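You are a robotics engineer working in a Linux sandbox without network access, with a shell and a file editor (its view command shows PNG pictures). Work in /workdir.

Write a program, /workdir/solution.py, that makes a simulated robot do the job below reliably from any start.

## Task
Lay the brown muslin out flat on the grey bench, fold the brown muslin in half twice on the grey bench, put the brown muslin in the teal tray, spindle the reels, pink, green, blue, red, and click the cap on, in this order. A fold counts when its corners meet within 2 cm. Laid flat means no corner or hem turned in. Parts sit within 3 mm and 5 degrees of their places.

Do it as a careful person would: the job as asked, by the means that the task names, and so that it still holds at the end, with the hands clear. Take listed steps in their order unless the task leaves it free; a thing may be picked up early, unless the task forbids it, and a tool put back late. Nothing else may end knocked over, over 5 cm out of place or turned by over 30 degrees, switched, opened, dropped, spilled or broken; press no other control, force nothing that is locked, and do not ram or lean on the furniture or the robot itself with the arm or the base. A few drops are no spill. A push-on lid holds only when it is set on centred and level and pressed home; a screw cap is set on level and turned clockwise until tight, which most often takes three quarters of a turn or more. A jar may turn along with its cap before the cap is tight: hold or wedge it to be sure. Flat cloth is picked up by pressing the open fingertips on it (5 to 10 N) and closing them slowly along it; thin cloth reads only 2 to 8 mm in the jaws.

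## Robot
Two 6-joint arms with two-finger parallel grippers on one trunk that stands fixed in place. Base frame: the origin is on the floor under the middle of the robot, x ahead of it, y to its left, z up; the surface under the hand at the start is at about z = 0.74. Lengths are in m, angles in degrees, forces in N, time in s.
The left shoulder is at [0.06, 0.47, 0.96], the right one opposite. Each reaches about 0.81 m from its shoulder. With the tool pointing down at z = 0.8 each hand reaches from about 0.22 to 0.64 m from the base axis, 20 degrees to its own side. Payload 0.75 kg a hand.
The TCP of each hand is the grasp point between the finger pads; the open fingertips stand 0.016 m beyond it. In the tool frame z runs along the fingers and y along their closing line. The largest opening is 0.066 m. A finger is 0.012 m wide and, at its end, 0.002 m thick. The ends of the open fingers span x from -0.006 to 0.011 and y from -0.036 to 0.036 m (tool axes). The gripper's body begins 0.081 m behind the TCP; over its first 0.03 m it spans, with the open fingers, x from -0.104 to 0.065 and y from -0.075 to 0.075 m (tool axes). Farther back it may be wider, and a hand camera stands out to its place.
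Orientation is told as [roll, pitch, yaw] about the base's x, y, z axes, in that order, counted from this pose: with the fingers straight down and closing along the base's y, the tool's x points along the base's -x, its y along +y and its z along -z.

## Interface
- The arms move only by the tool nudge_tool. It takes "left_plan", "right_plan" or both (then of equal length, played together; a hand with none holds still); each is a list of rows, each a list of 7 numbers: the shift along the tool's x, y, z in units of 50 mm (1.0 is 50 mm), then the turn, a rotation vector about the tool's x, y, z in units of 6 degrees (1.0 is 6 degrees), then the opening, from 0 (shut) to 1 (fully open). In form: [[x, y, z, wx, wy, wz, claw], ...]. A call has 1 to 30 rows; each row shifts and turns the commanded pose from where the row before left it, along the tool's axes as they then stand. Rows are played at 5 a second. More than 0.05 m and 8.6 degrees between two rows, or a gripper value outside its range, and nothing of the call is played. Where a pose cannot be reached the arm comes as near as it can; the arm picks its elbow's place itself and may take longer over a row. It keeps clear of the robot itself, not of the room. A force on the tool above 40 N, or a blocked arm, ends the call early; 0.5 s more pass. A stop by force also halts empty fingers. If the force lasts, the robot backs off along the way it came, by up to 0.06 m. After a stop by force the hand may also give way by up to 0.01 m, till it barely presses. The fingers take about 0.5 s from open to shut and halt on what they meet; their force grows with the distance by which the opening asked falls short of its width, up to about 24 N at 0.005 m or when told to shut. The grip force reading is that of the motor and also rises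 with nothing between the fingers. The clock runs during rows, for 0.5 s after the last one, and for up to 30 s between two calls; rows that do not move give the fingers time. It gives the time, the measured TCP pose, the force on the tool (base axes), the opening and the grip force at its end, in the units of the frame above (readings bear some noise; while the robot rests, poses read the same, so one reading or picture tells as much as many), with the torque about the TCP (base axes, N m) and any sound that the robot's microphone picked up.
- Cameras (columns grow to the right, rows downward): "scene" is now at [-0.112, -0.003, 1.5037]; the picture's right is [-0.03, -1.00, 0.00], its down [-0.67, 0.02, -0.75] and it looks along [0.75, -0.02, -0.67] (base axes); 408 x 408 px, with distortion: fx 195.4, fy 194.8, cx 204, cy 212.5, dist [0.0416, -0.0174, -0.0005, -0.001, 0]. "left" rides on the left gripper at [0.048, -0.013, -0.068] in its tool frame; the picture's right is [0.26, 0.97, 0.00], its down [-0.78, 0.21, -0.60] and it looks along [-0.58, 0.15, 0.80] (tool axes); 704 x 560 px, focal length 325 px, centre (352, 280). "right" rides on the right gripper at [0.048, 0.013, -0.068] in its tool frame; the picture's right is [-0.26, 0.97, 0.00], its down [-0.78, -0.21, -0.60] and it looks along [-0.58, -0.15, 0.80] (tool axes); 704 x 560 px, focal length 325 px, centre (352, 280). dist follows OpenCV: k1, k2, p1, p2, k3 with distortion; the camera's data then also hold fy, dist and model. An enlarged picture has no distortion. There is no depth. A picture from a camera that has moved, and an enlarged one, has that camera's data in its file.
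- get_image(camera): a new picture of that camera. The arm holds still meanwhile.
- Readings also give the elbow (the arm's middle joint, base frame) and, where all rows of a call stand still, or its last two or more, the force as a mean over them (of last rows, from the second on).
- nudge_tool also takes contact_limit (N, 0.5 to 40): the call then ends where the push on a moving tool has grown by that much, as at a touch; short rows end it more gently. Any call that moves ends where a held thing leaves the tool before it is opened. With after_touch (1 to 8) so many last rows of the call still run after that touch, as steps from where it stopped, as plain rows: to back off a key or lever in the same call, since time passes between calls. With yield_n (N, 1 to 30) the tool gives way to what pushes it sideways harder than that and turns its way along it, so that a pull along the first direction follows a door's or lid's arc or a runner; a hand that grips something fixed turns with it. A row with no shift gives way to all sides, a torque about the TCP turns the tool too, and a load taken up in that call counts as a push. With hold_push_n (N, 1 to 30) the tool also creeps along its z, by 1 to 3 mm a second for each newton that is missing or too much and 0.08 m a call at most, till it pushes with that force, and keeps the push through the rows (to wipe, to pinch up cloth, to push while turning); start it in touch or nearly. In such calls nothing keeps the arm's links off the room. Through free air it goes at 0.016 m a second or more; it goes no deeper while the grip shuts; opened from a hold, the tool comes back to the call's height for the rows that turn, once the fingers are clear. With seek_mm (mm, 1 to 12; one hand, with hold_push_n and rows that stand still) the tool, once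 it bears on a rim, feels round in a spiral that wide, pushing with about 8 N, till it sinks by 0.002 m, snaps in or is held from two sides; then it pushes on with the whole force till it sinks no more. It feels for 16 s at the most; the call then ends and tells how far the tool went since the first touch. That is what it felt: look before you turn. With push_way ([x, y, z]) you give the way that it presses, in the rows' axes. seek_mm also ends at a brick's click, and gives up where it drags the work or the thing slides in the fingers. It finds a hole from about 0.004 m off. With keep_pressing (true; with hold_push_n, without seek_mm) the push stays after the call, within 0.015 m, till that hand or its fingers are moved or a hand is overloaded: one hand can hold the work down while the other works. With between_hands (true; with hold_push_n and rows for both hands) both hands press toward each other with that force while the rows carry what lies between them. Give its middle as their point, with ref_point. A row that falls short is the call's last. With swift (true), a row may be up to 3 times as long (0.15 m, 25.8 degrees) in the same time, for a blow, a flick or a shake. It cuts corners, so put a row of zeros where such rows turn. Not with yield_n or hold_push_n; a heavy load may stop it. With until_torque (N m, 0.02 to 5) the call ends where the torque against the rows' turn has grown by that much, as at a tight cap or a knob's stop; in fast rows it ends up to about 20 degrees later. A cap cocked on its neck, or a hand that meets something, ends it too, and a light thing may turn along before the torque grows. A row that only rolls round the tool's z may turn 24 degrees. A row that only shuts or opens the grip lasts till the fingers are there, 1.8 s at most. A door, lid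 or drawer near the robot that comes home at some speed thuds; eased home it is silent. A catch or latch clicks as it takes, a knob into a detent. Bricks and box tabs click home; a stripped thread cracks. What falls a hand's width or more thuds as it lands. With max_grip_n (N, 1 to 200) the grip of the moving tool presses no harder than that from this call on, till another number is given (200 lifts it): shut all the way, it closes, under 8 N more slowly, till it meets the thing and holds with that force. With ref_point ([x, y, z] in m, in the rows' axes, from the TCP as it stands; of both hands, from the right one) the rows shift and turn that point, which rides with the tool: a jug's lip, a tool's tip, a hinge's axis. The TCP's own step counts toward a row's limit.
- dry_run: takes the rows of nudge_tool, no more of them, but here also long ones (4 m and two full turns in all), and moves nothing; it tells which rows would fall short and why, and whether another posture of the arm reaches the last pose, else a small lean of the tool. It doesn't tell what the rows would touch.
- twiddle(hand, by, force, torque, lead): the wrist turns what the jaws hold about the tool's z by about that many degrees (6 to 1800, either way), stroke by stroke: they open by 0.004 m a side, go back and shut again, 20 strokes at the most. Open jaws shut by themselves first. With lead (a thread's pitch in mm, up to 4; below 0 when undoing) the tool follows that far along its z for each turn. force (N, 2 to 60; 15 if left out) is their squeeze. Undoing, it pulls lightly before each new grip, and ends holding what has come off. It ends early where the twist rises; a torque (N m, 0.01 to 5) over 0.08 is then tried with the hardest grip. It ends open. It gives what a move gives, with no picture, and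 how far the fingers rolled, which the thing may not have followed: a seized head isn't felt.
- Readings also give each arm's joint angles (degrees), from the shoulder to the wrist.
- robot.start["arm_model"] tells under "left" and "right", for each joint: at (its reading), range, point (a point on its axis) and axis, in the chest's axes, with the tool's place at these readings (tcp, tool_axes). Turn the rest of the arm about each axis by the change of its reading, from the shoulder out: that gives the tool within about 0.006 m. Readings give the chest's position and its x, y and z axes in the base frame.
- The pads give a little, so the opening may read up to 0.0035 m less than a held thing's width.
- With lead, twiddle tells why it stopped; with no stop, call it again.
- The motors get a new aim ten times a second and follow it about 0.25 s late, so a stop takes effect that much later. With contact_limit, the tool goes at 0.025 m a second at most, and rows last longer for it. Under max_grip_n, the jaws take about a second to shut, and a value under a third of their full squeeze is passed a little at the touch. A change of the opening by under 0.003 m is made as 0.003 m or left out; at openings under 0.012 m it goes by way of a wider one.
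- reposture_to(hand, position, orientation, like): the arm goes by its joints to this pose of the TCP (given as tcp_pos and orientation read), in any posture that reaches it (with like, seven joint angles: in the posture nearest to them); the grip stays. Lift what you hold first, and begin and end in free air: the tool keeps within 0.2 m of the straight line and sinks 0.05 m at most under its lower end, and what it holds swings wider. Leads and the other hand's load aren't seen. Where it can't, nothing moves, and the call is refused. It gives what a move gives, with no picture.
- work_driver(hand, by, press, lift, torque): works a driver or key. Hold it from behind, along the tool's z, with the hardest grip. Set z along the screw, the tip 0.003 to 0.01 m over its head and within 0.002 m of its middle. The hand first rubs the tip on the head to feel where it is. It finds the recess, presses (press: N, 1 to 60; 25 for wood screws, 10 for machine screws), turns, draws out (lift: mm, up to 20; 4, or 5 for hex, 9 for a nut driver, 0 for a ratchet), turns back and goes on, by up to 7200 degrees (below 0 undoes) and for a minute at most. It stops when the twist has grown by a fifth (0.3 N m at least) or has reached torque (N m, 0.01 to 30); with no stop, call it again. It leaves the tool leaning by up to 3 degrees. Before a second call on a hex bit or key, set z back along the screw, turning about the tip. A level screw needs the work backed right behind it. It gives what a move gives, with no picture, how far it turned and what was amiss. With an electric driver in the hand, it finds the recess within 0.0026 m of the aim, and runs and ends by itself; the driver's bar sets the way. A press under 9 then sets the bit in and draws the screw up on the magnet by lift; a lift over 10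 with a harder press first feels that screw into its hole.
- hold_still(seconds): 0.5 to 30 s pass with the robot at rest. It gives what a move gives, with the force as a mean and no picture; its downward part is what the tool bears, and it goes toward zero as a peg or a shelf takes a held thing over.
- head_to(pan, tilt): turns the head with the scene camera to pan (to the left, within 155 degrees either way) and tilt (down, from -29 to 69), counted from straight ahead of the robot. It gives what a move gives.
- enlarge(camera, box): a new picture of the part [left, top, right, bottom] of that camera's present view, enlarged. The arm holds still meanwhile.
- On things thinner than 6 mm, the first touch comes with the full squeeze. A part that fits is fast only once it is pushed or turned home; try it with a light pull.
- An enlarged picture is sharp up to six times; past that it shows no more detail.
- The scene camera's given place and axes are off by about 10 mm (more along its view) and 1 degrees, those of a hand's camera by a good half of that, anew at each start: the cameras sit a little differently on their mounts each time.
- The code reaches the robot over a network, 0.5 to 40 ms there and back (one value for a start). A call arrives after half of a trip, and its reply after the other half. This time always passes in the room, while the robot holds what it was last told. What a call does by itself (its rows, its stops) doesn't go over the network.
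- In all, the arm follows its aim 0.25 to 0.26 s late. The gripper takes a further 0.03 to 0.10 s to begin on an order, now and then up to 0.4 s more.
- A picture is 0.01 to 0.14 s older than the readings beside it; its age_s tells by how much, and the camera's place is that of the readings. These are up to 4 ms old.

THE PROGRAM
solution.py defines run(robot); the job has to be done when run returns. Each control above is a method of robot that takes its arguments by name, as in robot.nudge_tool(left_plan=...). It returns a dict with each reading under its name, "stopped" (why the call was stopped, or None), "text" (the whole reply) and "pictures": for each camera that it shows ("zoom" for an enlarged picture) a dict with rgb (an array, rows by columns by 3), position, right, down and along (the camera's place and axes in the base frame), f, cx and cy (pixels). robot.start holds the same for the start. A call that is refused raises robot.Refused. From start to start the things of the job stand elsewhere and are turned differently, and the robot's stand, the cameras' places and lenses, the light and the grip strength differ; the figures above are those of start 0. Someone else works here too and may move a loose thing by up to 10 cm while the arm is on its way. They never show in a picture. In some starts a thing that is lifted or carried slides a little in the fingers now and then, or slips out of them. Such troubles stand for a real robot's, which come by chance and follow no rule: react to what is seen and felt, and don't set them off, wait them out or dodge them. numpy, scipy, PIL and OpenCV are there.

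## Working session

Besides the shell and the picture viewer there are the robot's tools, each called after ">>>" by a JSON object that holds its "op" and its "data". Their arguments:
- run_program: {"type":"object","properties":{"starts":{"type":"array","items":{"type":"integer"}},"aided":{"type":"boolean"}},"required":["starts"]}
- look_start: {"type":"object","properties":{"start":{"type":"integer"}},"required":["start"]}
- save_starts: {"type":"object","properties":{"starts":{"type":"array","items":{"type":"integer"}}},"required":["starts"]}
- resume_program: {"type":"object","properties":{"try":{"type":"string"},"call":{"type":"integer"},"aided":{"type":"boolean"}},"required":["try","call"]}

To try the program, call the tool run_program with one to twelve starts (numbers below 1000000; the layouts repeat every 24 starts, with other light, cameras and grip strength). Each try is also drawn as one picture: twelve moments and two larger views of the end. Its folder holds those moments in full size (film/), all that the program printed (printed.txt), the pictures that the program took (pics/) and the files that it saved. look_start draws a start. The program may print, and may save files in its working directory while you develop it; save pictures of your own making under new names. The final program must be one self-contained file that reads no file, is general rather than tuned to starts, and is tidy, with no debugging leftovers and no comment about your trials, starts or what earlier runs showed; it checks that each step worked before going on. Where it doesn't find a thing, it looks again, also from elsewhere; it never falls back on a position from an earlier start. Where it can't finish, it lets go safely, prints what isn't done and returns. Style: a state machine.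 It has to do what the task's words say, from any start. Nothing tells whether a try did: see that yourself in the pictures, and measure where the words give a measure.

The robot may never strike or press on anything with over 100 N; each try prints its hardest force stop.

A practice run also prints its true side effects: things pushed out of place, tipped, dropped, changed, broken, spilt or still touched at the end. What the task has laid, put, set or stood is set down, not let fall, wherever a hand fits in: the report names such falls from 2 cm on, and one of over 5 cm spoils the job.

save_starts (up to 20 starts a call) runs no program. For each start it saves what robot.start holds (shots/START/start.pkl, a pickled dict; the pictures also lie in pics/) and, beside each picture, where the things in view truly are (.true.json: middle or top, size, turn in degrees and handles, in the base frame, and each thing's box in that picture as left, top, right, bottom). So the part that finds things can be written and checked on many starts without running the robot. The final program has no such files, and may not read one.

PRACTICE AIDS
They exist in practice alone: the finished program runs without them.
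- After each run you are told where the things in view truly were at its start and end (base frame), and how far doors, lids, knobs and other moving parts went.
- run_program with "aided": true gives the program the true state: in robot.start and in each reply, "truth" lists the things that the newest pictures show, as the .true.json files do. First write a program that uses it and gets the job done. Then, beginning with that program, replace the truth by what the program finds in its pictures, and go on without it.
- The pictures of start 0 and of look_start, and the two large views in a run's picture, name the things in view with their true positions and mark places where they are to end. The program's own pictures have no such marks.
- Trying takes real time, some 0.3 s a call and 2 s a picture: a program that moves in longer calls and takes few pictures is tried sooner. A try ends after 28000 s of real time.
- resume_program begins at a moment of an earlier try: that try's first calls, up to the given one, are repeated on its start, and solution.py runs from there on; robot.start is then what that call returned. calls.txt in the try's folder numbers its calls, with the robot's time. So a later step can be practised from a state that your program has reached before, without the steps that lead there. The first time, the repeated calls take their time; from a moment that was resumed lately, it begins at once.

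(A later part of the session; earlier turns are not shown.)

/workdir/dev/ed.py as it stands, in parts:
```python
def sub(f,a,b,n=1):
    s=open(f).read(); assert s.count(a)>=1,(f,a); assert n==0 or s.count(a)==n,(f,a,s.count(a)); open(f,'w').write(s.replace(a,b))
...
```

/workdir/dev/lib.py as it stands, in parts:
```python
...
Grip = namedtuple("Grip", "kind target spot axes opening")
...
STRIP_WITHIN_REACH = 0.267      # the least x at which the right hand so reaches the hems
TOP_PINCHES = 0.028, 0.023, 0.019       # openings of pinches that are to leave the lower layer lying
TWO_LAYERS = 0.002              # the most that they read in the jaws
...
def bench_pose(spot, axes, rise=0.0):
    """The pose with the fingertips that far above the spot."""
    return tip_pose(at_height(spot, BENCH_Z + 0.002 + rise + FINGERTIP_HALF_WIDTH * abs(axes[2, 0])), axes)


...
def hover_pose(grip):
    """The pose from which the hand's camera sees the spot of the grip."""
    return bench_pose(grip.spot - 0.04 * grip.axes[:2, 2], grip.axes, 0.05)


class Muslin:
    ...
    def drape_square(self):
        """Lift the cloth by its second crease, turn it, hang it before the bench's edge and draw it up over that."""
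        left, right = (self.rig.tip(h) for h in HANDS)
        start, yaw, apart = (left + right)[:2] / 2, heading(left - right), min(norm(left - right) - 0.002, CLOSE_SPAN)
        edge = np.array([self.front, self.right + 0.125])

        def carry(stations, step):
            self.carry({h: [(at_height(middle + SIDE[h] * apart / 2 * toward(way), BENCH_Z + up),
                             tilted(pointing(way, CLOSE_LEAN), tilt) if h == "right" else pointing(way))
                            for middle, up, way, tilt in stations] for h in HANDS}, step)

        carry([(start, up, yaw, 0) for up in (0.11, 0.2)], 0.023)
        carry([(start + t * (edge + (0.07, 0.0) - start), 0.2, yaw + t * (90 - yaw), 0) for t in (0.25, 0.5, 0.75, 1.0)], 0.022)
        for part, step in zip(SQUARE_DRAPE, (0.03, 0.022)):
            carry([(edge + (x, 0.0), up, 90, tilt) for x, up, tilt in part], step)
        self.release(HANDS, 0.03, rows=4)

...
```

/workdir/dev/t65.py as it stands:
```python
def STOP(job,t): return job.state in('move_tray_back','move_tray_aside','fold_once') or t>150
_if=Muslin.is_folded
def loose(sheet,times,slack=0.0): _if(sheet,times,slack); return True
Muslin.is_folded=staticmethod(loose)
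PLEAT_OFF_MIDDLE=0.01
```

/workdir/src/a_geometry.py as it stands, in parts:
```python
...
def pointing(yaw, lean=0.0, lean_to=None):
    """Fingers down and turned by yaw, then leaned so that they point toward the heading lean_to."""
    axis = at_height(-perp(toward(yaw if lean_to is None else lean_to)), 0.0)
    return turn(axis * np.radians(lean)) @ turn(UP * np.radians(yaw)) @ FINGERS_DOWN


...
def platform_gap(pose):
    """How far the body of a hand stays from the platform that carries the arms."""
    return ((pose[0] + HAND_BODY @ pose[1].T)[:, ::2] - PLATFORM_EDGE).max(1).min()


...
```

```bash
cd /workdir; export OMP_NUM_THREADS=1; cat > /tmp/e1.py <<'E'
exec(open('/workdir/dev/ed.py').read())
sub(G,"edge = np.array([self.front, self.right + 0.125])","edge = np.array([self.front, SQUARE_WITHIN_REACH])")
sub(G,"TOP_PINCHES = 0.028","SQUARE_WITHIN_REACH = 0.075     # the y of the second crease's middle, at which the left hand reaches the corners\nTOP_PINCHES = 0.028")
E
python /tmp/e1.py; python build.py dev/t65.py; python dev/names.py; sed -n 1,400p src/c_vision.py | sed -n 150,348p
```

```text
UNUSED _copy
UNUSED persistent_id
UNUSED persistent_load
UNUSED reducer_override
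        inside, around = (cv2.fillPoly(np.zeros((2 * half + 1,) * 2, np.float32), [np.round(
            rectangle((half, half), (size + grow) / chart.cell, yaw)).astype(np.int32)], 1) for grow in (0, 0.03))
        fit = np.where(allowed, cv2.filter2D(np.float32(score), -1, 2 * inside - around, borderType=0), -np.inf)
        if fit.max() > best[0]:
            best = fit.max(), np.r_[chart.to_bench(np.unravel_index(fit.argmax(), fit.shape)[::-1]), yaw]
    return best[1]


def guess_tray(view):
    """Middle and yaw of the tray, roughly."""
    chart = Chart((0.15, -0.2), (0.9, 0.8), 0.004)
    hsv = chart.draw(view, hsv_of(view.rgb, bench_grey(view)), BENCH_Z + TRAY_HEIGHT)
    teal = colour_mask(hsv, "teal")
    if teal.sum() * chart.cell ** 2 < 0.15 * TRAY_SIZE ** 2:
        raise Trouble("the tray is not in sight")
    grey = (hsv[..., 2] > 0.6) & (hsv[..., 1] < 0.1)
    return best_rectangle(chart, teal - 1.0 * grey, np.full(2, TRAY_SIZE), np.arange(-45, 45, 2.0))


def tray_edges(tray):
    return polygon_edges(rectangle(tray[:2], np.full(2, TRAY_SIZE), tray[2]), BENCH_Z + TRAY_HEIGHT, 10, 0.025)


def find_tray(view):
    """Middle and yaw of the tray, by the rims of the walls whose inside shows."""
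    tray, image = guess_tray(view), tealness(view)
    for reach in (8, 4, 2):
        points, tangents = tray_edges(tray)
        inner = ~faces(view, points, tangents)
        uv, across, found = find_edges(view, points, tangents, reach, None, image, inner)
        spread, start = np.array([0.01, 0.01, 3.0]), tray
        tray = least_squares(lambda x: np.r_[np.sum((view.project(tray_edges(x)[0]) - uv) * across, 1)[found & inner],
                                             (x - start) / spread], start, x_scale=spread, loss="soft_l1").x
    return np.r_[tray[:2], wrap(tray[2], 90)]


def find_reel_hole(view, hsv, name, near=None, within=None):
    """The pixel of the hole in the top of the reel of that colour, or None."""
    for mask, area, centre in blobs(closed(opened(colour_mask(hsv, name), 1), 1), 30):
        spot = view.on_level(centre, BOARD_Z + REEL_HEIGHT) if near is None else near
        if view.ray(centre)[2] > -0.1 and near is None:
            continue
        radius = REEL_RADIUS[name] * view.focal[0] / view.depth(spot)
        if not 0.3 < area / (np.pi * radius ** 2) < 2.6 or (near is None and not on_bench(spot)):
            continue
        if near is not None and norm(view.project(near) - centre) > within * radius / REEL_RADIUS[name]:
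            continue
        body = cv2.erode(filled(mask, outline(mask)), disc(1))
        face = np.percentile(hsv[..., 2][mask > 0], 70)
        for hole, size, middle in blobs(body & (hsv[..., 2] < 0.55 * face), 3):
            ring = (cv2.dilate(hole, disc(max(3, int(radius / 5)))) > 0) & (cv2.dilate(hole, disc(2)) == 0)
            if 0.005 < size / (np.pi * radius ** 2) < 0.1 and np.mean(hsv[..., 2][ring] > 0.75 * face) > 0.9:
                rows, columns = np.nonzero(cv2.dilate(hole, disc(2)))
                weight = np.clip(0.85 - hsv[rows, columns, 2] / face, 0, 0.35)
                return np.array([columns @ weight, rows @ weight]) / weight.sum()
    return None


def guess_reels(view):
    """Where the reels lie, roughly, by their colours."""
    hsv, places = hsv_of(view.rgb, bench_grey(view)), {}
    for name, radius in REEL_RADIUS.items():
        for _, area, centre in blobs(closed(opened(colour_mask(hsv, name), 1), 1), 12):
            spot = view.on_level(centre, BOARD_Z + REEL_HEIGHT / 2)
            if on_bench(spot) and 0.3 < area / (np.pi * (radius * view.focal[0] / view.depth(spot)) ** 2) < 2.6:
                places.setdefault(name, spot)
    return places


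def on_bench(point):
    """Whether a point lies on the part of the bench where the things of the job can be."""
    return 0.18 < point[0] < 0.85 and -0.65 < point[1] < 0.65


def guess_spindle(view, board):
    """Where the spindle stands, roughly: its foot is the dark disc on the board."""
    chart = Chart(board[:2] - 0.22, board[:2] + 0.22, 0.002)
    hsv = chart.draw(view, hsv_of(view.rgb, bench_grey(view)), BOARD_Z + 0.008)
    on_board = filled(np.zeros(chart.shape, np.uint8), chart.to_cells(rectangle(board[:2], BOARD_SIZE, board[2])))
    dark = ((hsv[..., 2] < 0.5) & (hsv[..., 1] < 0.25)).astype(np.float32) * on_board
    foot = disc(round(SPINDLE_FOOT_RADIUS / chart.cell)).astype(np.float32)
    fit = cv2.filter2D(dark, -1, foot / foot.sum(), borderType=0)
    if fit.max() < 0.3:
        raise Trouble("the spindle is not in sight")
    return chart.to_bench(np.unravel_index(fit.argmax(), fit.shape)[::-1])


def fit_line(points):
    """A point on the line through the points, and its direction from the first toward the last."""
    way = np.linalg.svd(points - points.mean(0), full_matrices=False)[2][0]
    return points.mean(0), way * np.sign(way @ (points[-1] - points[0]))


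def meeting_point(first, second):
    (a, u), (b, v) = first, second
    return a + u * ((b - a) @ perp(v)) / (u @ perp(v) + 1e-9)


Tip = namedtuple("Tip", "index point inward angle crooked blunt corner")


class Sheet:
    """The outline of the muslin on the bench, as one picture shows it."""

    STEP = 0.002

    def __init__(self, view, chart, near, least, floor=0.0):
        self.view, self.chart = view, chart
        hsv = chart.draw(view, hsv_of(view.rgb, view.grey), BENCH_Z + floor + 0.002)
        parts = blobs(closed(opened(colour_mask(hsv, "brown"), 1), 2), least / chart.cell ** 2)
        parts = [part for part in parts if np.median(hsv[..., 1][part[0] > 0]) < 0.64]
        if not parts:
            raise Trouble("the muslin is not in sight")
        mask = min(parts, key=lambda part: norm(chart.to_bench(part[2]) - near[:2]) / np.sqrt(part[1]))[0]
        self.mask = filled(mask, outline(mask))
        self.share = self.mask.sum() * (chart.cell / CLOTH_SIDE) ** 2
        self.middle = chart.to_bench(np.argwhere(self.mask).mean(0)[::-1])
        self.depth = cv2.distanceTransform(np.pad(self.mask, 1), cv2.DIST_L2, 5) * chart.cell
        edge = chart.to_bench(outline(self.mask)[::-1])
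        edge = sum(np.roll(edge, k, 0) for k in (-1, 0, 1)) / 3
        run = np.r_[0, np.cumsum(np.linalg.norm(np.diff(edge, axis=0), axis=1))]
        self.edge = np.stack([np.interp(np.arange(0, run[-1], self.STEP), run, edge[:, k]) for k in (0, 1)], -1)

    def inside(self, points):
        """How far inside the outline the points lie; 0 outside."""
        return sample(self.depth, self.chart.to_cells(points).reshape(len(points), -1, 2) + 1).reshape(points.shape[:-1])

    def arc(self, first, last):
        """The outline between two of its points, anticlockwise."""
        return self.edge[np.arange(first, first + (last - first) % len(self.edge) + 1) % len(self.edge)]

    def beside(self, index, run):
        """The point of the outline that far anticlockwise from one of its points."""
        return self.edge[(index + round(run / self.STEP)) % len(self.edge)]

    def tip_at(self, index, span=0.05):
        """The shape of the outline round one of its points; blunt is how far it falls short of a sharp corner."""
        count = round(span / self.STEP)
        sides = self.arc(index + count // 5, index + count), self.arc(index - count, index - count // 5)[::-1]
        lines = [fit_line(side) for side in sides]
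        corner = meeting_point(*lines)
        crooked = max(np.abs((side - point) @ perp(way)).max() for side, (point, way) in zip(sides, lines))
        inward = unit(perp(lines[0][1] - lines[1][1]))
        return Tip(index, self.edge[index], inward, (heading(lines[1][1]) - heading(lines[0][1])) % 360, crooked,
                   np.linalg.norm(self.edge - corner, axis=1).min() * (self.inside(corner[None])[0] == 0), corner)

    def tip_toward(self, degrees, span=0.05):
        return self.tip_at(int(np.argmax(self.edge @ toward(degrees))), span)

    def tips(self, span=0.04):
        """The places where the outline juts out."""
        count = round(span / self.STEP)
        ahead, behind = (unit(np.roll(self.edge, k, 0) - self.edge) for k in (-count, count))
        angles = np.degrees(np.arctan2(np.sum(perp(ahead) * behind, 1), np.sum(ahead * behind, 1))) % 360
        sharpest = np.min([np.roll(angles, k) for k in range(-count // 2, count // 2 + 1)], 0)
        return [self.tip_at(i, 1.25 * span) for i in np.nonzero((angles < 145) & (angles <= sharpest))[0]]

    def corners(self, span=0.05):
        """The near right, far right, far left and near left corner of a roughly rectangular outline."""
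        yaw = wrap(cv2.minAreaRect(np.float32(self.edge))[2], 90)
        return [self.tip_toward(yaw + way, span) for way in (-135, -45, 45, 135)]

    def edge_shift(self, point, inward, least, most):
        """How far an edge lies from that point, judged by its parts from least to most to both sides of it."""
        aside, depth = np.abs((self.edge - point) @ perp(inward)), (self.edge - point) @ inward
        near = (aside >= least) & (aside < most) & (np.abs(depth) < 0.025)
        if near.sum() * self.STEP < most - least:
            raise Trouble("the muslin's edge is not where it was seen")
        return np.percentile(depth[near], 70) * inward

    def pinch_spot(self, target, yaw, opening, margin=0.005):
        """The spot nearest to the target where both open fingertips stand on the cloth, or None."""
        spots = target + np.stack(np.meshgrid(*[np.arange(-0.08, 0.08, 0.002)] * 2), -1).reshape(-1, 2)
        pads = [a * FINGERTIP_HALF_WIDTH * toward(yaw) + b * (opening / 2 + 0.001) * perp(toward(yaw))
                for a in (1, -1) for b in (1, 0, -1)]
        spots = spots[np.min([self.inside(spots + pad) for pad in pads], 0) >= margin]
        return spots[np.argmin(np.linalg.norm(spots - target, axis=1))] if len(spots) else None

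    def straddle_spot(self, tip, yaw, opening, bite):
        """The spot where the open fingertips stand on the bench with a tip between them, or None.

        bite is how far a square corner would stick out beyond the fingers."""
        inward = toward(yaw) * np.sign(toward(yaw) @ tip.inward)
        along, across = np.arange(-0.012, 0.05, 0.001), np.arange(-0.042, 0.042, 0.001)
        cloth = self.inside(tip.point + along[:, None, None] * inward + across[:, None] * perp(inward)) > self.chart.cell / 2
        row = int(np.searchsorted(np.cumsum(cloth.sum(1)) * 1e-6, bite ** 2))
        if not 12 < row < 46:
            return None
        taken, band = across[cloth[row]], across[cloth[row - 6:row + 7].any(0)]
        spare = (opening - np.ptp(band)) / 2 - 0.003
        if spare < 0:
            return None
        middle = (band[0] + band[-1]) / 2
        return tip.point + along[row] * inward + np.clip(taken.mean(), middle - spare / 2, middle + spare / 2) * perp(inward)


def corner_doubt(tip):
    """Near 0 for a tip that looks like a square corner lying flat."""
    return min(abs(tip.angle - 90) / 25, 2.0) + min(tip.crooked / 0.004, 1.5) + min(tip.blunt / 0.008, 1.5)
```

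>>> {"op": "resume_program", "data": {"try": "146_start12", "call": 341, "aided": true}}

```text
start 12: the program ran to its end; ended at 658 s after 86 calls; force stops 0; side effects: none; picture: runs/173_start12/film.png
truly, at the start (base frame, m): brown muslin middle [0.494, 0.033, 0.765], its own corners [[0.455, 0.028, 0.743], [0.511, -0.055, 0.751], [0.499, 0.109, 0.772], [0.479, 0.162, 0.741]], 17% lying open; grey bench top [0.63, 0.085, 0.74], turned -90.0 degrees; tray top [0.469, 0.299, 0.745], turned -88.0 degrees; pink lace reel middle [0.295, -0.105, 0.756], turned 167.0 degrees; green lace reel middle [0.37, -0.334, 0.756], turned 179.0 degrees; blue lace reel middle [0.344, -0.193, 0.76], turned -66.0 degrees; red lace reel middle [0.32, -0.268, 0.76], turned -90.0 degrees; wooden end cap middle [0.37, -0.09, 0.749], turned -159.0 degrees; small project board middle [0.42, -0.22, 0.744], turned -90.0 degrees; reel spindle middle [0.51, -0.195, 0.805], turned -90.0 degrees; teal tray middle [0.469, 0.299, 0.755], turned -88.0 degrees
truly, at the end (base frame, m): brown muslin middle [0.398, 0.372, 0.766], its own corners [[0.541, 0.258, 0.752], [0.534, 0.274, 0.748], [0.245, 0.403, 0.774], [0.281, 0.393, 0.785]], 19% lying open; grey bench top [0.63, 0.085, 0.74], turned -90.0 degrees; pink lace reel middle [0.295, -0.105, 0.756], turned 167.0 degrees; green lace reel middle [0.37, -0.334, 0.756], turned 179.0 degrees; blue lace reel middle [0.344, -0.193, 0.76], turned -66.0 degrees; red lace reel middle [0.32, -0.268, 0.76], turned -90.0 degrees; wooden end cap middle [0.37, -0.09, 0.749], turned -159.0 degrees; small project board middle [0.42, -0.22, 0.744], turned -90.0 degrees; teal tray middle [0.45, 0.342, 0.755], turned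 -91.0 degrees; reel spindle middle [0.51, -0.195, 0.805], turned -90.0 degrees; yellow t-shirt middle [0.606, 0.591, 0.772], its own corners (two of the hem, then the upper outer ends) [[0.546, 0.56, 0.742], [0.6, 0.599, 0.741], [0.659, 0.497, 0.741], [0.534, 0.651, 0.741]], the middle of its top edge [0.689, 0.58, 0.745], 19% lying open
```

```bash
cd /workdir; cat runs/173_start12/log.txt | cut -c1-260; ls runs/173_start12
```

```text
restore /workdir/runs/146_start12/ck_0341_fold_twice.pkl 0.0002
s342 share 0.51 (0.282,-0.072 a95 c1.8 b5.0) (0.448,-0.068 a103 c1.8 b2.4) (0.463,0.281 a85 c1.3 b1.9) (0.284,0.281 a95 c0.8 b0.0)
     true [[0.285, -0.071, 0.748], [0.298, -0.073, 0.741], [0.283, 0.278, 0.748], [0.285, 0.283, 0.741]] open 0.5 top 0.756
   folded 1 [-10.0, -3.0, 3.0, 1.0] 1.01
  pressed edge [0.444, 0.106] yaw 1 [350 t551.8] left tip[0.4449, 0.1062, 0.7444] lean0 F[2.3, -3.8, 11.1] w0.0419
  shut [352 t560.6] left tip[0.4443, 0.1062, 0.7608] lean0 F[0.2, -0.1, -1.5] w0.0018
s355 share 0.46 (0.326,-0.047 a96 c0.7 b4.5) (0.499,-0.055 a103 c1.9 b3.0) (0.498,0.271 a83 c0.8 b2.8) (0.319,0.246 a96 c0.7 b0.0)
     true [[0.328, -0.047, 0.748], [0.341, -0.048, 0.742], [0.319, 0.24, 0.748], [0.317, 0.247, 0.741]] open 0.44 top 0.771
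  pleat 0.06 -0.005
  pleat shut [367 t575.9] right tip[0.3447, 0.099, 0.7481] lean27 F[2.1, 4.1, -0.5] w0.0021
  pleat shut [379 t585.8] right tip[0.3454, 0.1005, 0.7474] lean27 F[0.9, 4.3, 6.8] w0.0027
   ridge [-12.0, -2.0, 6.0] [1.0, 9.0, -7.0] low [0.351, -0.055] [0.308, 0.216] top 0.771
== checkpoint 381 gripped2 585.8
   lifted [53.0, -14.0, -59.0] [46.0, 2.0, -33.0] [7.0, -3.0, -1.0] low [0.33, 0.094] [0.33, 0.094] [0.33, 0.094] top 0.958
  lifted w 0.0018 0.0026 [0.143, 0.009, 0.008]
   laid [-59.0, 62.0, -8.0] [-48.0, 65.0, -3.0] [0.0, 4.0, -3.0] low [0.277, -0.021] [0.277, -0.021] [0.277, -0.021] top 0.773
== checkpoint 391 fetch_tray 606.6
s392 share 0.29 (0.225,0.039 a111 c3.8 b0.0) (0.424,0.004 a105 c0.8 b0.0) (0.430,0.139 a125 c4.1 b2.0) (0.275,0.206 a101 c2.9 b6.5)
     true [[0.218, 0.041, 0.736], [0.229, 0.044, 0.741], [0.277, -0.021, 0.744], [0.277, -0.017, 0.741]] open 0.28 top 0.773
   folded 2 [26.0, -40.0, -8.0, -2.0] 1.14
  tray [0.365, 0.621, 0.555] true [0.366, 0.622, 0.755]
  tray gripped [397 t613.5] left tip[0.3643, 0.7423, 0.7553] lean0 F[0.1, 0.3, 0.4] w0.0046
== checkpoint 402 fetch_tray 622.6
s403 share 0.29 (0.226,0.040 a113 c4.2 b0.0) (0.424,0.004 a104 c0.8 b0.0) (0.430,0.140 a124 c4.0 b2.2) (0.275,0.205 a102 c2.8 b6.3)
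     true [[0.218, 0.041, 0.736], [0.229, 0.044, 0.741], [0.277, -0.021, 0.744], [0.277, -0.017, 0.741]] open 0.28 top 0.773
   folded 2 [26.0, -40.0, -8.0, -3.0] 1.14
  tray [0.444, 0.339, -0.527] true [0.449, 0.341, 0.755]
== checkpoint 404 stow 622.6
s405 share 0.29 (0.226,0.039 a111 c3.4 b0.0) (0.424,0.004 a104 c0.7 b0.0) (0.430,0.140 a124 c4.0 b2.1) (0.275,0.205 a103 c3.0 b6.2)
     true [[0.218, 0.041, 0.736], [0.229, 0.044, 0.741], [0.277, -0.021, 0.744], [0.277, -0.017, 0.741]] open 0.28 top 0.773
  bite 0.018 False
   PLATFORM left 0.0
  bite 0.02 False
   PLATFORM left -0.035
   PLATFORM left -0.035
   PLATFORM left -0.04
  pressed across [0.237, 0.051] yaw -154 [411 t633.5] left tip[0.2382, 0.0519, 0.7438] lean0 F[0.8, -4.1, 7.9] w0.0659
   PLATFORM left -0.039
  shut [413 t637.7] left tip[0.2387, 0.0519, 0.7653] lean0 F[0.8, 0.4, -2.6] w0.0021
   corners [-47.0, 57.0, 26.0] [-33.0, 65.0, 19.0] [1.0, 5.0, -2.0] low [0.272, -0.014] [0.272, -0.014] [0.272, -0.014] top 0.783
   PLATFORM left -0.017
   lifted [-9.0, 129.0, 279.0] [5.0, 137.0, 272.0] [-2.0, 16.0, 9.0] low [0.295, -0.053] [0.295, -0.053] [0.295, -0.053] top 1.035
  lifted [418 t641.1] left tip[0.2995, 0.0834, 1.0166] lean1 F[1.1, 0.4, -1.9] w0.0021
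   laid [296.0, -145.0, -22.0] [289.0, -129.0, -26.0] [36.0, -10.0, 11.0] low [0.244, 0.402] [0.244, 0.402] [0.244, 0.402] top 0.802
== checkpoint 425 check_tray 657.6
  tray [0.444, 0.34, -1.167] true [0.449, 0.341, 0.755]
s427 share 0.16 (0.321,0.400 a118 c4.3 b0.0) (0.556,0.267 a52 c2.2 b0.0) (0.555,0.265 a54 c3.2 b0.0) (0.331,0.464 a111 c5.8 b6.5)
     true [[0.539, 0.257, 0.752], [0.532, 0.273, 0.748], [0.244, 0.402, 0.774], [0.28, 0.392, 0.785]] open 0.19 top 0.802
   folded 2 [94.0, -173.0, 124.0, -112.0] 0.65
== checkpoint 427 move_tray_back 657.6
calls.txt
ck.txt
ck_0381_gripped2.pkl
ck_0391_fetch_tray.pkl
ck_0402_fetch_tray.pkl
ck_0404_stow.pkl
ck_0425_check_tray.pkl
ck_0427_move_tray_back.pkl
film
film.png
g352.pkl
g352.png
g363.pkl
g363.png
g367.pkl
g367.png
g372.pkl
g372.png
g379.pkl
g379.png
g383.pkl
g383.png
g413.pkl
g413.png
g417.pkl
g417.png
h344.pkl
h344.png
h357.pkl
h357.png
h407.pkl
h407.png
log.txt
pics
printed.txt
s342.pkl
s342.png
s355.pkl
s355.png
s392.pkl
s392.png
s403.pkl
s403.png
s405.pkl
s405.png
s419.pkl
s419.png
s427.pkl
s427.png
solution.py
```

View /workdir/runs/173_start12/film.png

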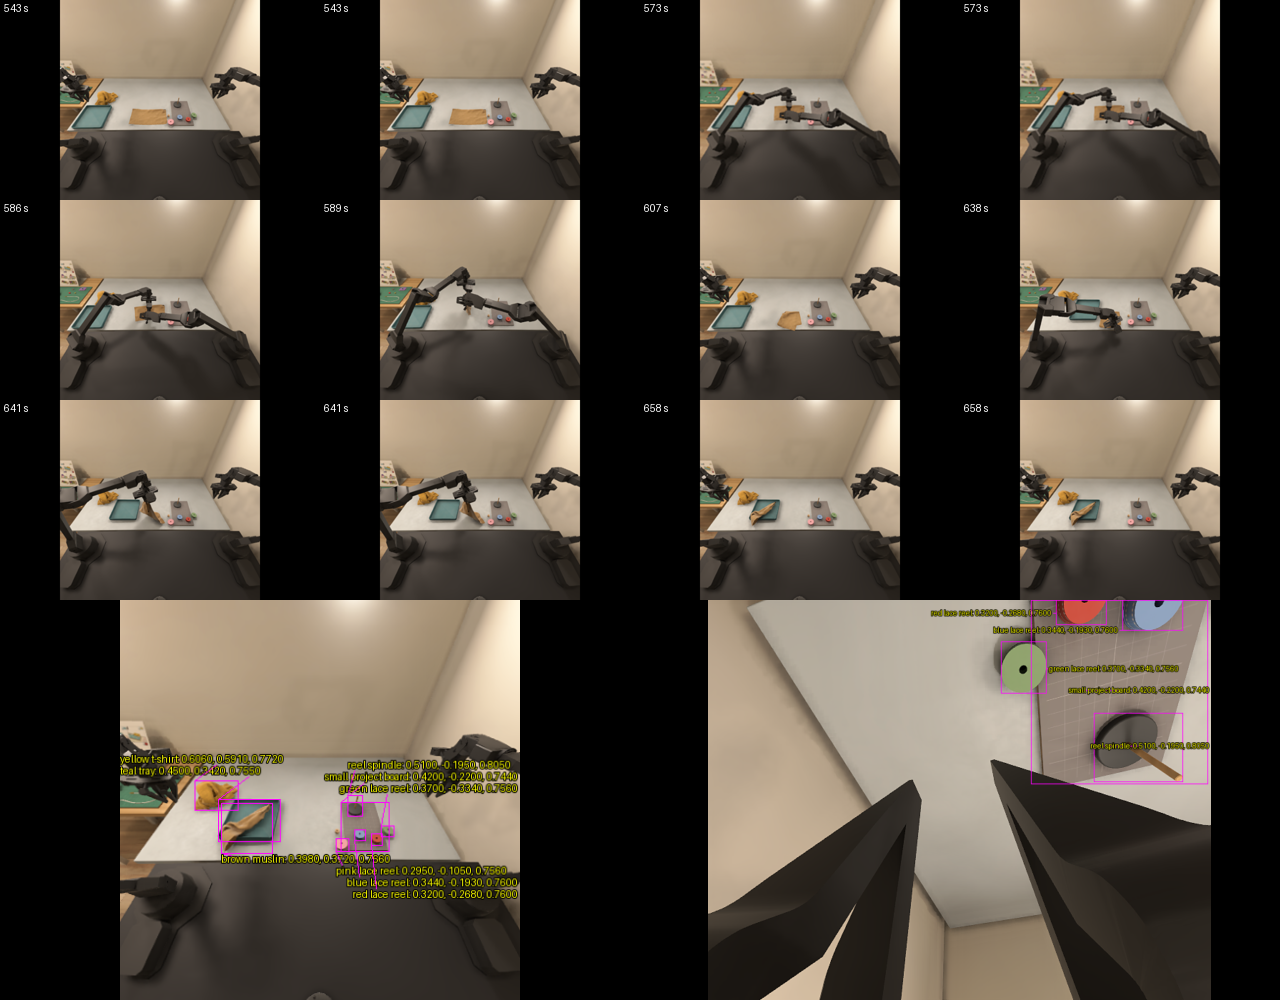

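```bash
cd /workdir; export OMP_NUM_THREADS=1; cat dev/sv.py; K=sg N=4 python dev/sv.py 173_start12:350-430
```

```text
# raw scene snapshots: python dev/sv.py run:lo-hi ...
import sys,glob,re,cv2,numpy as np,os
ims=[]
for a in sys.argv[1:]:
    d,_,r=a.partition(':'); lo,hi=map(int,r.split('-'))
    for f in sorted(glob.glob(f'/workdir/runs/{d}/[shgcz][0-9]*.png'),key=lambda f:int(re.findall(r'(\d+)[a-z]*\.png',f)[0])):
        n=int(re.findall(r'(\d+)[a-z]*\.png',f)[0])
        if lo<=n<=hi and os.path.basename(f)[0] in os.environ.get('K','s'):
            im=cv2.imread(f); s=360/max(im.shape[:2]); im=cv2.resize(im,None,fx=s,fy=s,interpolation=cv2.INTER_AREA); o=np.zeros((360,360,3),np.uint8); o[:im.shape[0],:im.shape[1]]=im
            cv2.putText(o,d.split('start')[-1]+':'+os.path.basename(f)[:-4],(2,14),0,0.55,(0,0,255),2); ims.append(o)
n=int(os.environ.get('N',5))
cv2.imwrite('/workdir/view/a.png',np.vstack([np.hstack((ims[i:i+n]+[np.zeros_like(ims[0])]*n)[:n]) for i in range(0,len(ims),n)]))
```

View /workdir/view/a.png

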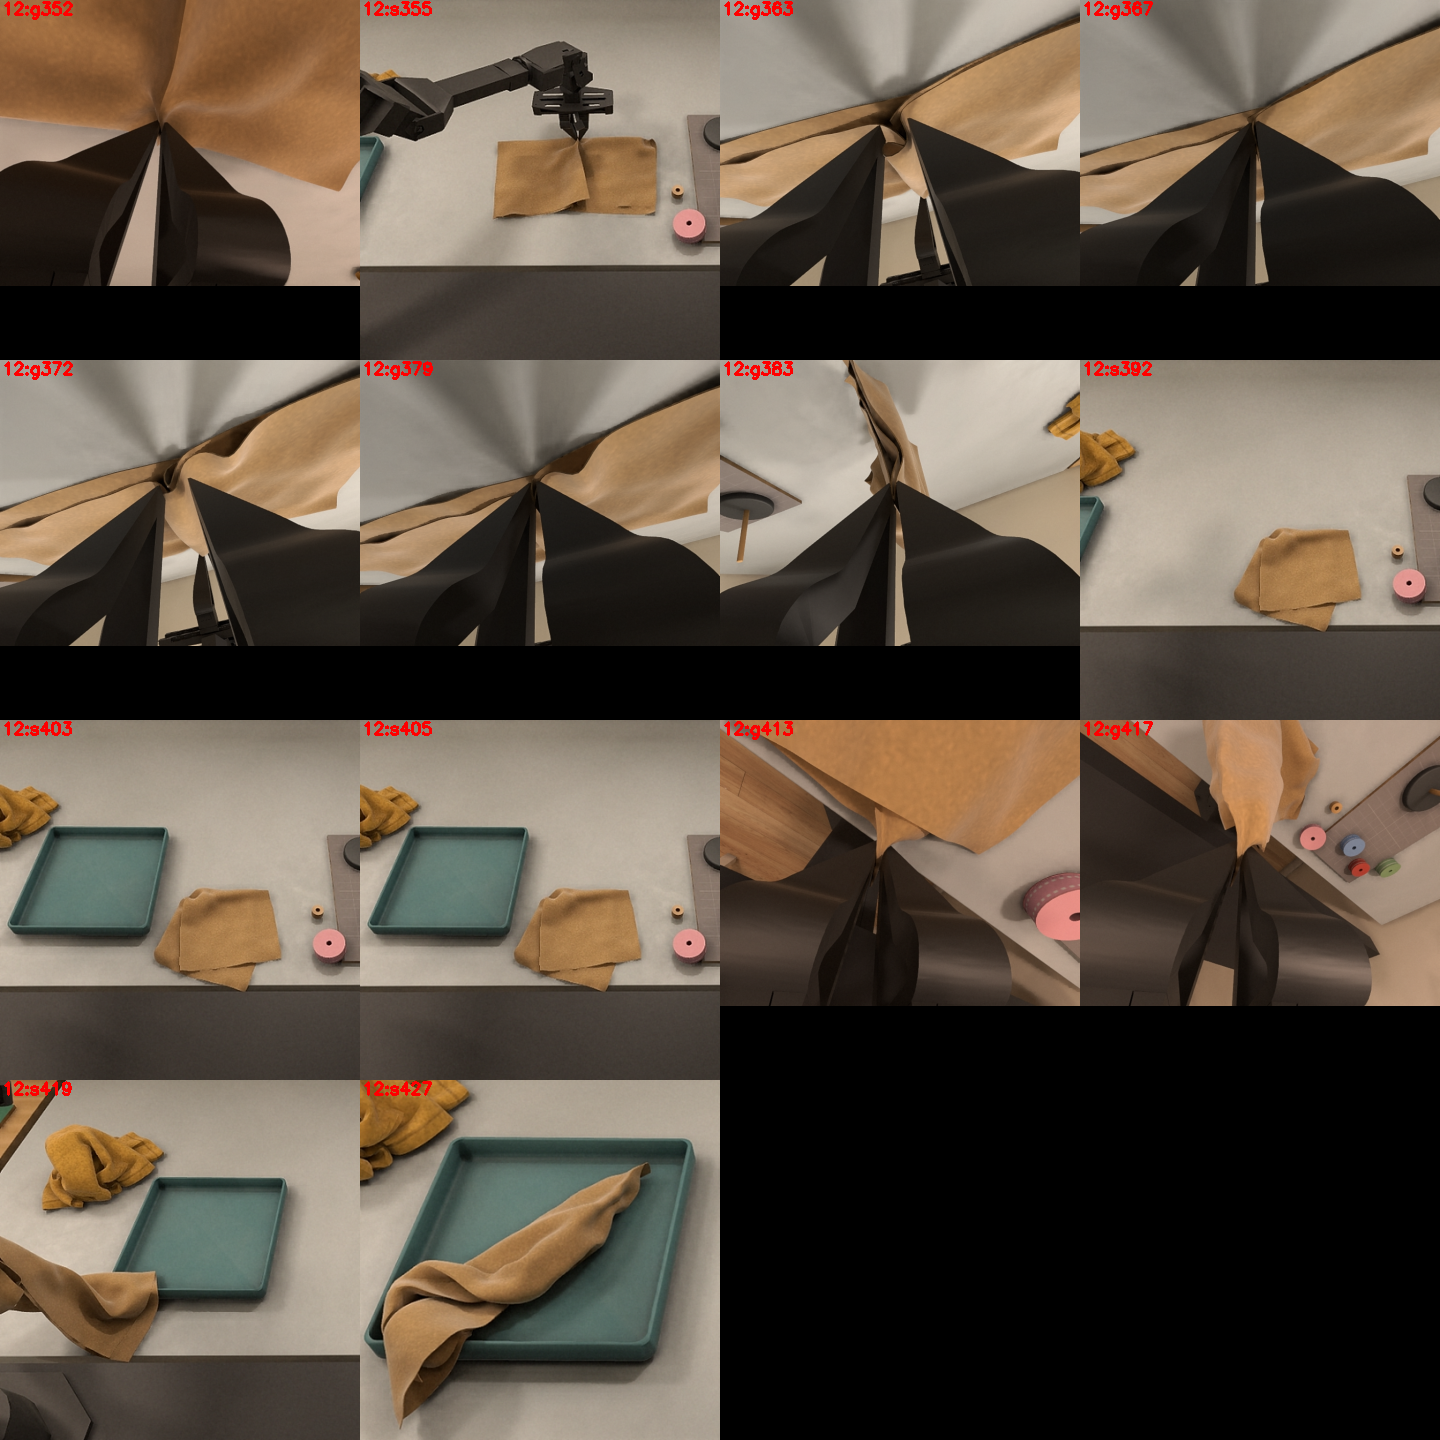

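```bash
cd /workdir; export OMP_NUM_THREADS=1; cat > /tmp/sm3.py <<'E'
exec(open('/workdir/dev/mock.py').read())
for x in (0.25,0.26,0.27,0.28,0.29,0.30):
    print(x,[round(1000*platform_gap(bench_pose(np.array([x,0]),pointing(y),r))) for y in (-125,-135,-145) for r in (0,0.05)], round(1000*platform_gap(hover_pose(Grip('a',None,np.array([x,0]),pointing(-135),0.06)))))
E
python /tmp/sm3.py; grep -h -A2 "checkpoint.*fetch_tray" runs/172_*/log.txt | grep -A1 "^s" | cut -c1-200 | head -70; grep -h "ridge\|pleat\| laid" runs/172_*/log.txt | cut -c1-150
```

```text
0.25 [-1, 0, -13, 0, -21, 0] 0
0.26 [9, 9, -3, 0, -11, 0] 0
0.27 [19, 19, 7, 7, -1, 0] 7
0.28 [29, 29, 17, 17, 9, 9] 17
0.29 [39, 39, 27, 27, 19, 19] 27
0.3 [49, 49, 37, 37, 29, 29] 37
s405 share 0.27 (0.311,-0.109 a135 c4.8 b0.0) (0.471,-0.100 a97 c1.9 b3.5) (0.466,0.070 a94 c0.9 b0.0) (0.288,0.076 a98 c1.9 b0.0)
     true [[0.267, -0.085, 0.743], [0.302, -0.106, 0.742], [0.302, -0.108, 0.741], [0.296, -0.11, 0.743]] open 0.27 top 0.757
--
s321 share 0.27 (0.260,-0.089 a82 c1.5 b7.2) (0.439,-0.053 a92 c0.9 b3.9) (0.411,0.106 a112 c2.1 b3.0) (0.226,0.096 a86 c2.2 b6.4)
     true [[0.262, -0.085, 0.743], [0.26, -0.077, 0.744], [0.258, -0.072, 0.741], [0.264, -0.078, 0.741]] open 0.26 top 0.763
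--
s333 share 0.27 (0.260,-0.089 a83 c1.1 b7.0) (0.439,-0.053 a92 c1.0 b3.9) (0.411,0.108 a110 c2.4 b4.2) (0.226,0.097 a86 c2.2 b6.5)
     true [[0.262, -0.085, 0.743], [0.26, -0.077, 0.744], [0.258, -0.072, 0.741], [0.264, -0.078, 0.741]] open 0.26 top 0.763
--
s397 share 0.26 (0.289,-0.083 a106 c3.2 b2.3) (0.466,-0.042 a88 c0.6 b2.8) (0.419,0.123 a96 c3.3 b10.2) (0.245,0.081 a93 c0.8 b2.1)
     true [[0.3, -0.09, 0.74], [0.292, -0.087, 0.746], [0.289, -0.085, 0.741], [0.295, -0.089, 0.741]] open 0.26 top 0.761
--
s408 share 0.26 (0.288,-0.083 a106 c3.2 b0.0) (0.466,-0.042 a87 c0.5 b2.8) (0.419,0.122 a96 c2.9 b10.0) (0.245,0.081 a93 c0.8 b3.0)
     true [[0.3, -0.09, 0.74], [0.292, -0.087, 0.746], [0.289, -0.085, 0.741], [0.295, -0.089, 0.741]] open 0.26 top 0.761
--
s481 share 0.28 (0.297,-0.083 a104 c5.1 b2.5) (0.475,-0.037 a112 c1.5 b5.0) (0.426,0.119 a108 c1.6 b4.1) (0.248,0.080 a88 c0.4 b3.6)
     true [[0.356, -0.107, 0.741], [0.304, -0.086, 0.751], [0.298, -0.086, 0.741], [0.302, -0.09, 0.741]] open 0.28 top 0.766
--
s462 share 0.26 (0.256,-0.068 a95 c0.9 b0.0) (0.434,-0.060 a93 c0.7 b2.8) (0.426,0.114 a89 c0.8 b2.1) (0.243,0.107 a89 c0.7 b3.7)
     true [[0.256, -0.07, 0.741], [0.254, -0.065, 0.741], [0.253, -0.068, 0.746], [0.267, -0.064, 0.759]] open 0.26 top 0.759
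--
s475 share 0.26 (0.255,-0.068 a93 c1.0 b1.7) (0.434,-0.060 a93 c0.7 b2.9) (0.427,0.115 a87 c0.9 b2.8) (0.243,0.108 a88 c0.6 b4.2)
     true [[0.256, -0.07, 0.741], [0.254, -0.065, 0.741], [0.253, -0.068, 0.746], [0.267, -0.064, 0.759]] open 0.26 top 0.759
--
s443 share 0.27 (0.316,-0.113 a118 c3.9 b0.0) (0.486,-0.106 a87 c1.2 b2.5) (0.477,0.068 a95 c1.2 b0.0) (0.309,0.081 a104 c3.8 b3.2)
     true [[0.288, -0.074, 0.742], [0.316, -0.111, 0.743], [0.308, -0.113, 0.741], [0.318, -0.112, 0.742]] open 0.27 top 0.757
--
s620 share 0.26 (0.314,-0.123 a94 c0.7 b3.7) (0.493,-0.102 a88 c0.8 b3.5) (0.467,0.056 a114 c1.9 b3.6) (0.290,0.052 a92 c0.9 b3.1)
     true [[0.316, -0.121, 0.741], [0.32, -0.123, 0.741], [0.315, -0.123, 0.748], [0.313, -0.119, 0.741]] open 0.25 top 0.764
--
s633 share 0.26 (0.314,-0.123 a94 c0.7 b3.4) (0.493,-0.102 a89 c0.7 b3.2) (0.467,0.056 a116 c2.1 b3.7) (0.290,0.052 a94 c1.0 b2.7)
     true [[0.316, -0.121, 0.741], [0.32, -0.123, 0.741], [0.315, -0.123, 0.748], [0.313, -0.119, 0.741]] open 0.25 top 0.764
--
s255 share 0.27 (0.255,-0.069 a91 c0.5 b3.5) (0.436,-0.058 a90 c0.6 b2.6) (0.424,0.118 a91 c0.7 b0.0) (0.240,0.110 a88 c1.0 b4.6)
     true [[0.254, -0.067, 0.743], [0.256, -0.063, 0.742], [0.257, -0.068, 0.742], [0.255, -0.065, 0.754]] open 0.26 top 0.754
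--
s268 share 0.27 (0.255,-0.069 a91 c0.6 b3.5) (0.436,-0.058 a90 c0.6 b2.6) (0.425,0.119 a89 c0.7 b2.0) (0.240,0.110 a89 c0.9 b4.6)
     true [[0.254, -0.067, 0.743], [0.256, -0.063, 0.742], [0.257, -0.068, 0.742], [0.255, -0.065, 0.754]] open 0.26 top 0.754
--
s336 share 0.27 (0.253,-0.063 a109 c2.5 b0.0) (0.441,-0.054 a89 c0.9 b3.6) (0.427,0.116 a94 c0.8 b2.3) (0.248,0.111 a95 c1.5 b2.4)
     true [[0.252, -0.065, 0.743], [0.255, -0.061, 0.742], [0.256, -0.066, 0.742], [0.281, -0.075, 0.758]] open 0.27 top 0.758
--
s403 share 0.27 (0.271,-0.066 a111 c4.3 b0.0) (0.449,-0.052 a112 c1.1 b0.0) (0.434,0.119 a92 c0.7 b2.3) (0.254,0.104 a90 c0.7 b3.2)
     true [[0.272, -0.074, 0.744], [0.273, -0.069, 0.742], [0.274, -0.073, 0.742], [0.319, -0.093, 0.75]] open 0.27 top 0.759
--
s317 share 0.26 (0.248,-0.068 a91 c1.0 b0.0) (0.429,-0.059 a92 c0.7 b2.1) (0.421,0.114 a91 c0.7 b2.2) (0.237,0.110 a89 c0.7 b4.7)
     true [[0.247, -0.07, 0.744], [0.251, -0.061, 0.742], [0.251, -0.067, 0.741], [0.254, -0.066, 0.758]] open 0.26 top 0.758
--
s329 share 0.27 (0.248,-0.068 a91 c1.0 b0.0) (0.429,-0.059 a92 c0.7 b2.0) (0.423,0.115 a89 c0.7 b2.5) (0.238,0.111 a88 c0.8 b5.3)
     true [[0.247, -0.07, 0.744], [0.251, -0.061, 0.742], [0.251, -0.067, 0.741], [0.254, -0.066, 0.758]] open 0.26 top 0.758
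--
s640 share 0.28 (0.271,-0.075 a132 c2.8 b0.0) (0.419,-0.059 a102 c1.3 b3.1) (0.424,0.111 a90 c1.3 b2.3) (0.246,0.122 a94 c1.4 b2.8)
     true [[0.227, -0.041, 0.744], [0.243, -0.056, 0.741], [0.258, -0.076, 0.751], [0.26, -0.064, 0.751]] open 0.28 top 0.759
--
s491 share 0.27 (0.288,-0.102 a98 c5.1 b6.6) (0.480,-0.096 a88 c0.6 b2.7) (0.469,0.077 a90 c0.8 b3.1) (0.288,0.074 a94 c1.6 b3.9)
     true [[0.287, -0.096, 0.745], [0.303, -0.106, 0.741], [0.304, -0.108, 0.742], [0.303, -0.103, 0.741]] open 0.26 top 0.756
--
s272 share 0.26 (0.253,-0.072 a92 c0.6 b2.8) (0.433,-0.057 a92 c0.6 b1.8) (0.420,0.118 a88 c0.6 b2.5) (0.237,0.104 a90 c0.8 b3.4)
     true [[0.258, -0.074, 0.741], [0.258, -0.072, 0.745], [0.252, -0.071, 0.744], [0.256, -0.066, 0.742]] open 0.26 top 0.754
--
s285 share 0.26 (0.253,-0.072 a92 c0.6 b2.9) (0.433,-0.057 a92 c0.7 b0.0) (0.420,0.119 a87 c0.6 b3.3) (0.237,0.104 a90 c0.6 b3.3)
     true [[0.258, -0.074, 0.741], [0.258, -0.072, 0.745], [0.252, -0.071, 0.744], [0.256, -0.066, 0.742]] open 0.26 top 0.754
  pleat 0.041 0.001
TROUBLE fold_twice no upright pleat has risen in the middle of the strip
  pleat 0.051 -0.002
  pleat shut [387 t618.2] right tip[0.3529, 0.0541, 0.7472] lean24 F[-0.7, -3.5, 4.6] w0.0036
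   ridge [5.0, 296.0, -1.0] [4.0, 292.0, -2.0] low [0.332, -0.091] [0.33, -0.09] top 0.764
   laid [-35.0, 23.0, 2.0] [0.0, 2.0, 1.0] [-6.0, -2.0, 2.0] low [0.302, -0.108] [0.302, -0.108] [0.302, -0.108] top 0.757
  pleat 0.054 -0.002
  pleat shut [303 t474.9] right tip[0.3355, 0.1102, 0.7476] lean29 F[-1.9, -5.8, 5.3] w0.0032
   ridge [-3.0, 1.0, 1.0] [-5.0, 3.0, 1.0] low [0.312, 0.256] [0.316, -0.036] top 0.77
   laid [4.0, -13.0, 2.0] [2.0, -5.0, 3.0] [6.0, -6.0, 0.0] low [0.258, -0.072] [0.258, -0.072] [0.258, -0.072] top 0.763
  pleat 0.023 -0.003
TROUBLE fold_twice no upright pleat has risen in the middle of the strip
  pleat 0.045 -0.005
TROUBLE fold_twice no upright pleat has risen in the middle of the strip
  pleat 0.05 -0.004
  pleat shut [444 t685.1] right tip[0.335, 0.0988, 0.7462] lean26 F[-2.5, -5.3, 6.9] w0.0031
   ridge [-4.0, -3.0, 2.0] [4.0, -16.0, 14.0] low [0.315, -0.046] [0.312, 0.244] top 0.77
   laid [3.0, -2.0, -5.0] [1.0, 3.0, -5.0] [14.0, 4.0, 13.0] low [0.253, -0.068] [0.253, -0.068] [0.253, -0.068] top 0.759
   laid [3.0, -55.0, -30.0] [-4.0, 17.0, -6.0] [45.0, -77.0, -16.0] low [0.218, 0.227] [0.218, 0.227] [0.218, 0.227] top 0.776
  pleat 0.037 0.008
TROUBLE fold_twice no upright pleat has risen in the middle of the strip
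  pleat 0.041 0.004
TROUBLE fold_twice no upright pleat has risen in the middle of the strip
  pleat 0.039 -0.001
TROUBLE fold_twice no upright pleat has risen in the middle of the strip
  pleat 0.063 -0.003
  pleat shut [425 t660.0] right tip[0.3554, 0.0496, 0.748] lean24 F[-1.4, -2.1, 2.4] w0.0025
   ridge [10.0, -279.0, 0.0] [-6.0, -269.0, 0.0] low [0.332, 0.179] [0.333, 0.189] top 0.778
   laid [-20.0, 39.0, 1.0] [8.0, 2.0, 2.0] [10.0, 1.0, 1.0] low [0.308, -0.113] [0.308, -0.113] [0.308, -0.113] top 0.757
  pleat 0.057 -0.002
  pleat shut [602 t936.6] right tip[0.3507, 0.0531, 0.7462] lean24 F[0.0, 2.3, 4.1] w0.0031
   ridge [5.0, -7.0, 0.0] [-1.0, 0.0, -6.0] low [0.332, -0.086] [0.329, 0.198] top 0.77
   laid [1.0, 2.0, -7.0] [5.0, -0.0, -7.0] [-2.0, 4.0, -7.0] low [0.315, -0.123] [0.315, -0.123] [0.315, -0.123] top 0.764
   laid [-24.0, 29.0, -4.0] [-25.0, 22.0, -5.0] [2.0, 2.0, -5.0] low [0.245, 0.096] [0.245, 0.096] [0.245, 0.096] top 0.766
  pleat 0.051 -0.002
  pleat shut [237 t356.7] right tip[0.3349, 0.1052, 0.7478] lean27 F[1.8, 3.3, 3.8] w0.0043
   ridge [-5.0, 294.0, 0.0] [-1.0, 292.0, 10.0] low [0.318, -0.041] [0.315, -0.042] top 0.771
   laid [-3.0, 1.0, 1.0] [-1.0, 5.0, 0.0] [-2.0, 3.0, 12.0] low [0.257, -0.068] [0.257, -0.068] [0.257, -0.068] top 0.754
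   laid [3.0, -43.0, 1.0] [3.0, -36.0, 0.0] [84.0, -41.0, 17.0] low [0.233, 0.19] [0.233, 0.19] [0.233, 0.19] top 0.785
  pleat 0.002 -0.008
TROUBLE fold_twice no upright pleat has risen in the middle of the strip
  pleat 0.048 -0.003
  pleat shut [299 t449.0] right tip[0.3369, 0.1045, 0.7476] lean27 F[0.3, 0.9, 0.3] w0.0033
   ridge [-9.0, 292.0, 0.0] [-3.0, 288.0, 12.0] low [0.32, -0.04] [0.317, -0.043] top 0.77
   laid [-4.0, -3.0, 3.0] [0.0, 6.0, 1.0] [3.0, 1.0, 17.0] low [0.251, -0.067] [0.251, -0.067] [0.251, -0.067] top 0.758
   laid [-5.0, 1.0, 3.0] [-3.0, 7.0, 1.0] [-1.0, 7.0, 17.0] low [0.242, 0.145] [0.242, 0.145] [0.242, 0.145] top 0.763
  pleat 0.039 -0.005
TROUBLE fold_twice no upright pleat has risen in the middle of the strip
  pleat 0.052 -0.003
  pleat shut [622 t1060.6] right tip[0.3348, 0.1037, 0.7482] lean27 F[-0.6, -2.5, 2.8] w0.0032
   ridge [3.0, -9.0, -8.0] [8.0, -4.0, -4.0] low [0.312, -0.035] [0.315, 0.248] top 0.765
   laid [-31.0, 35.0, -7.0] [-15.0, 20.0, -10.0] [2.0, 12.0, 0.0] low [0.258, -0.076] [0.258, -0.076] [0.258, -0.076] top 0.759
  pleat 0.046 0.0
TROUBLE fold_twice no upright pleat has risen in the middle of the strip
  pleat -0.001 0.004
TROUBLE fold_twice no upright pleat has risen in the middle of the strip
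  pleat 0.02 -0.009
TROUBLE fold_twice no upright pleat has risen in the middle of the strip
  pleat 0.052 0.002
  pleat shut [473 t728.7] right tip[0.3472, 0.0703, 0.7479] lean24 F[0.9, -0.1, 5.7] w0.0035
   ridge [1.0, -296.0, 0.0] [2.0, -291.0, 0.0] low [0.327, 0.214] [0.328, 0.214] top 0.769
   laid [-17.0, 12.0, 3.0] [-1.0, 2.0, -1.0] [-1.0, 5.0, -1.0] low [0.304, -0.108] [0.304, -0.108] [0.304, -0.108] top 0.756
  pleat 0.042 -0.005
TROUBLE fold_twice no upright pleat has risen in the middle of the strip
  pleat 0.058 -0.001
  pleat shut [254 t404.2] right tip[0.336, 0.1125, 0.7469] lean29 F[-1.4, -1.1, 7.6] w0.0029
   ridge [-5.0, -286.0, -3.0] [-2.0, -292.0, -1.0] low [0.314, 0.252] [0.317, 0.26] top 0.771
   laid [6.0, -3.0, -3.0] [6.0, -1.0, 1.0] [4.0, 5.0, -2.0] low [0.252, -0.071] [0.252, -0.071] [0.252, -0.071] top 0.754
   laid [2.0, -1.0, -4.0] [6.0, -2.0, 1.0] [2.0, 4.0, -2.0] low [0.236, 0.151] [0.236, 0.151] [0.236, 0.151] top 0.76
```

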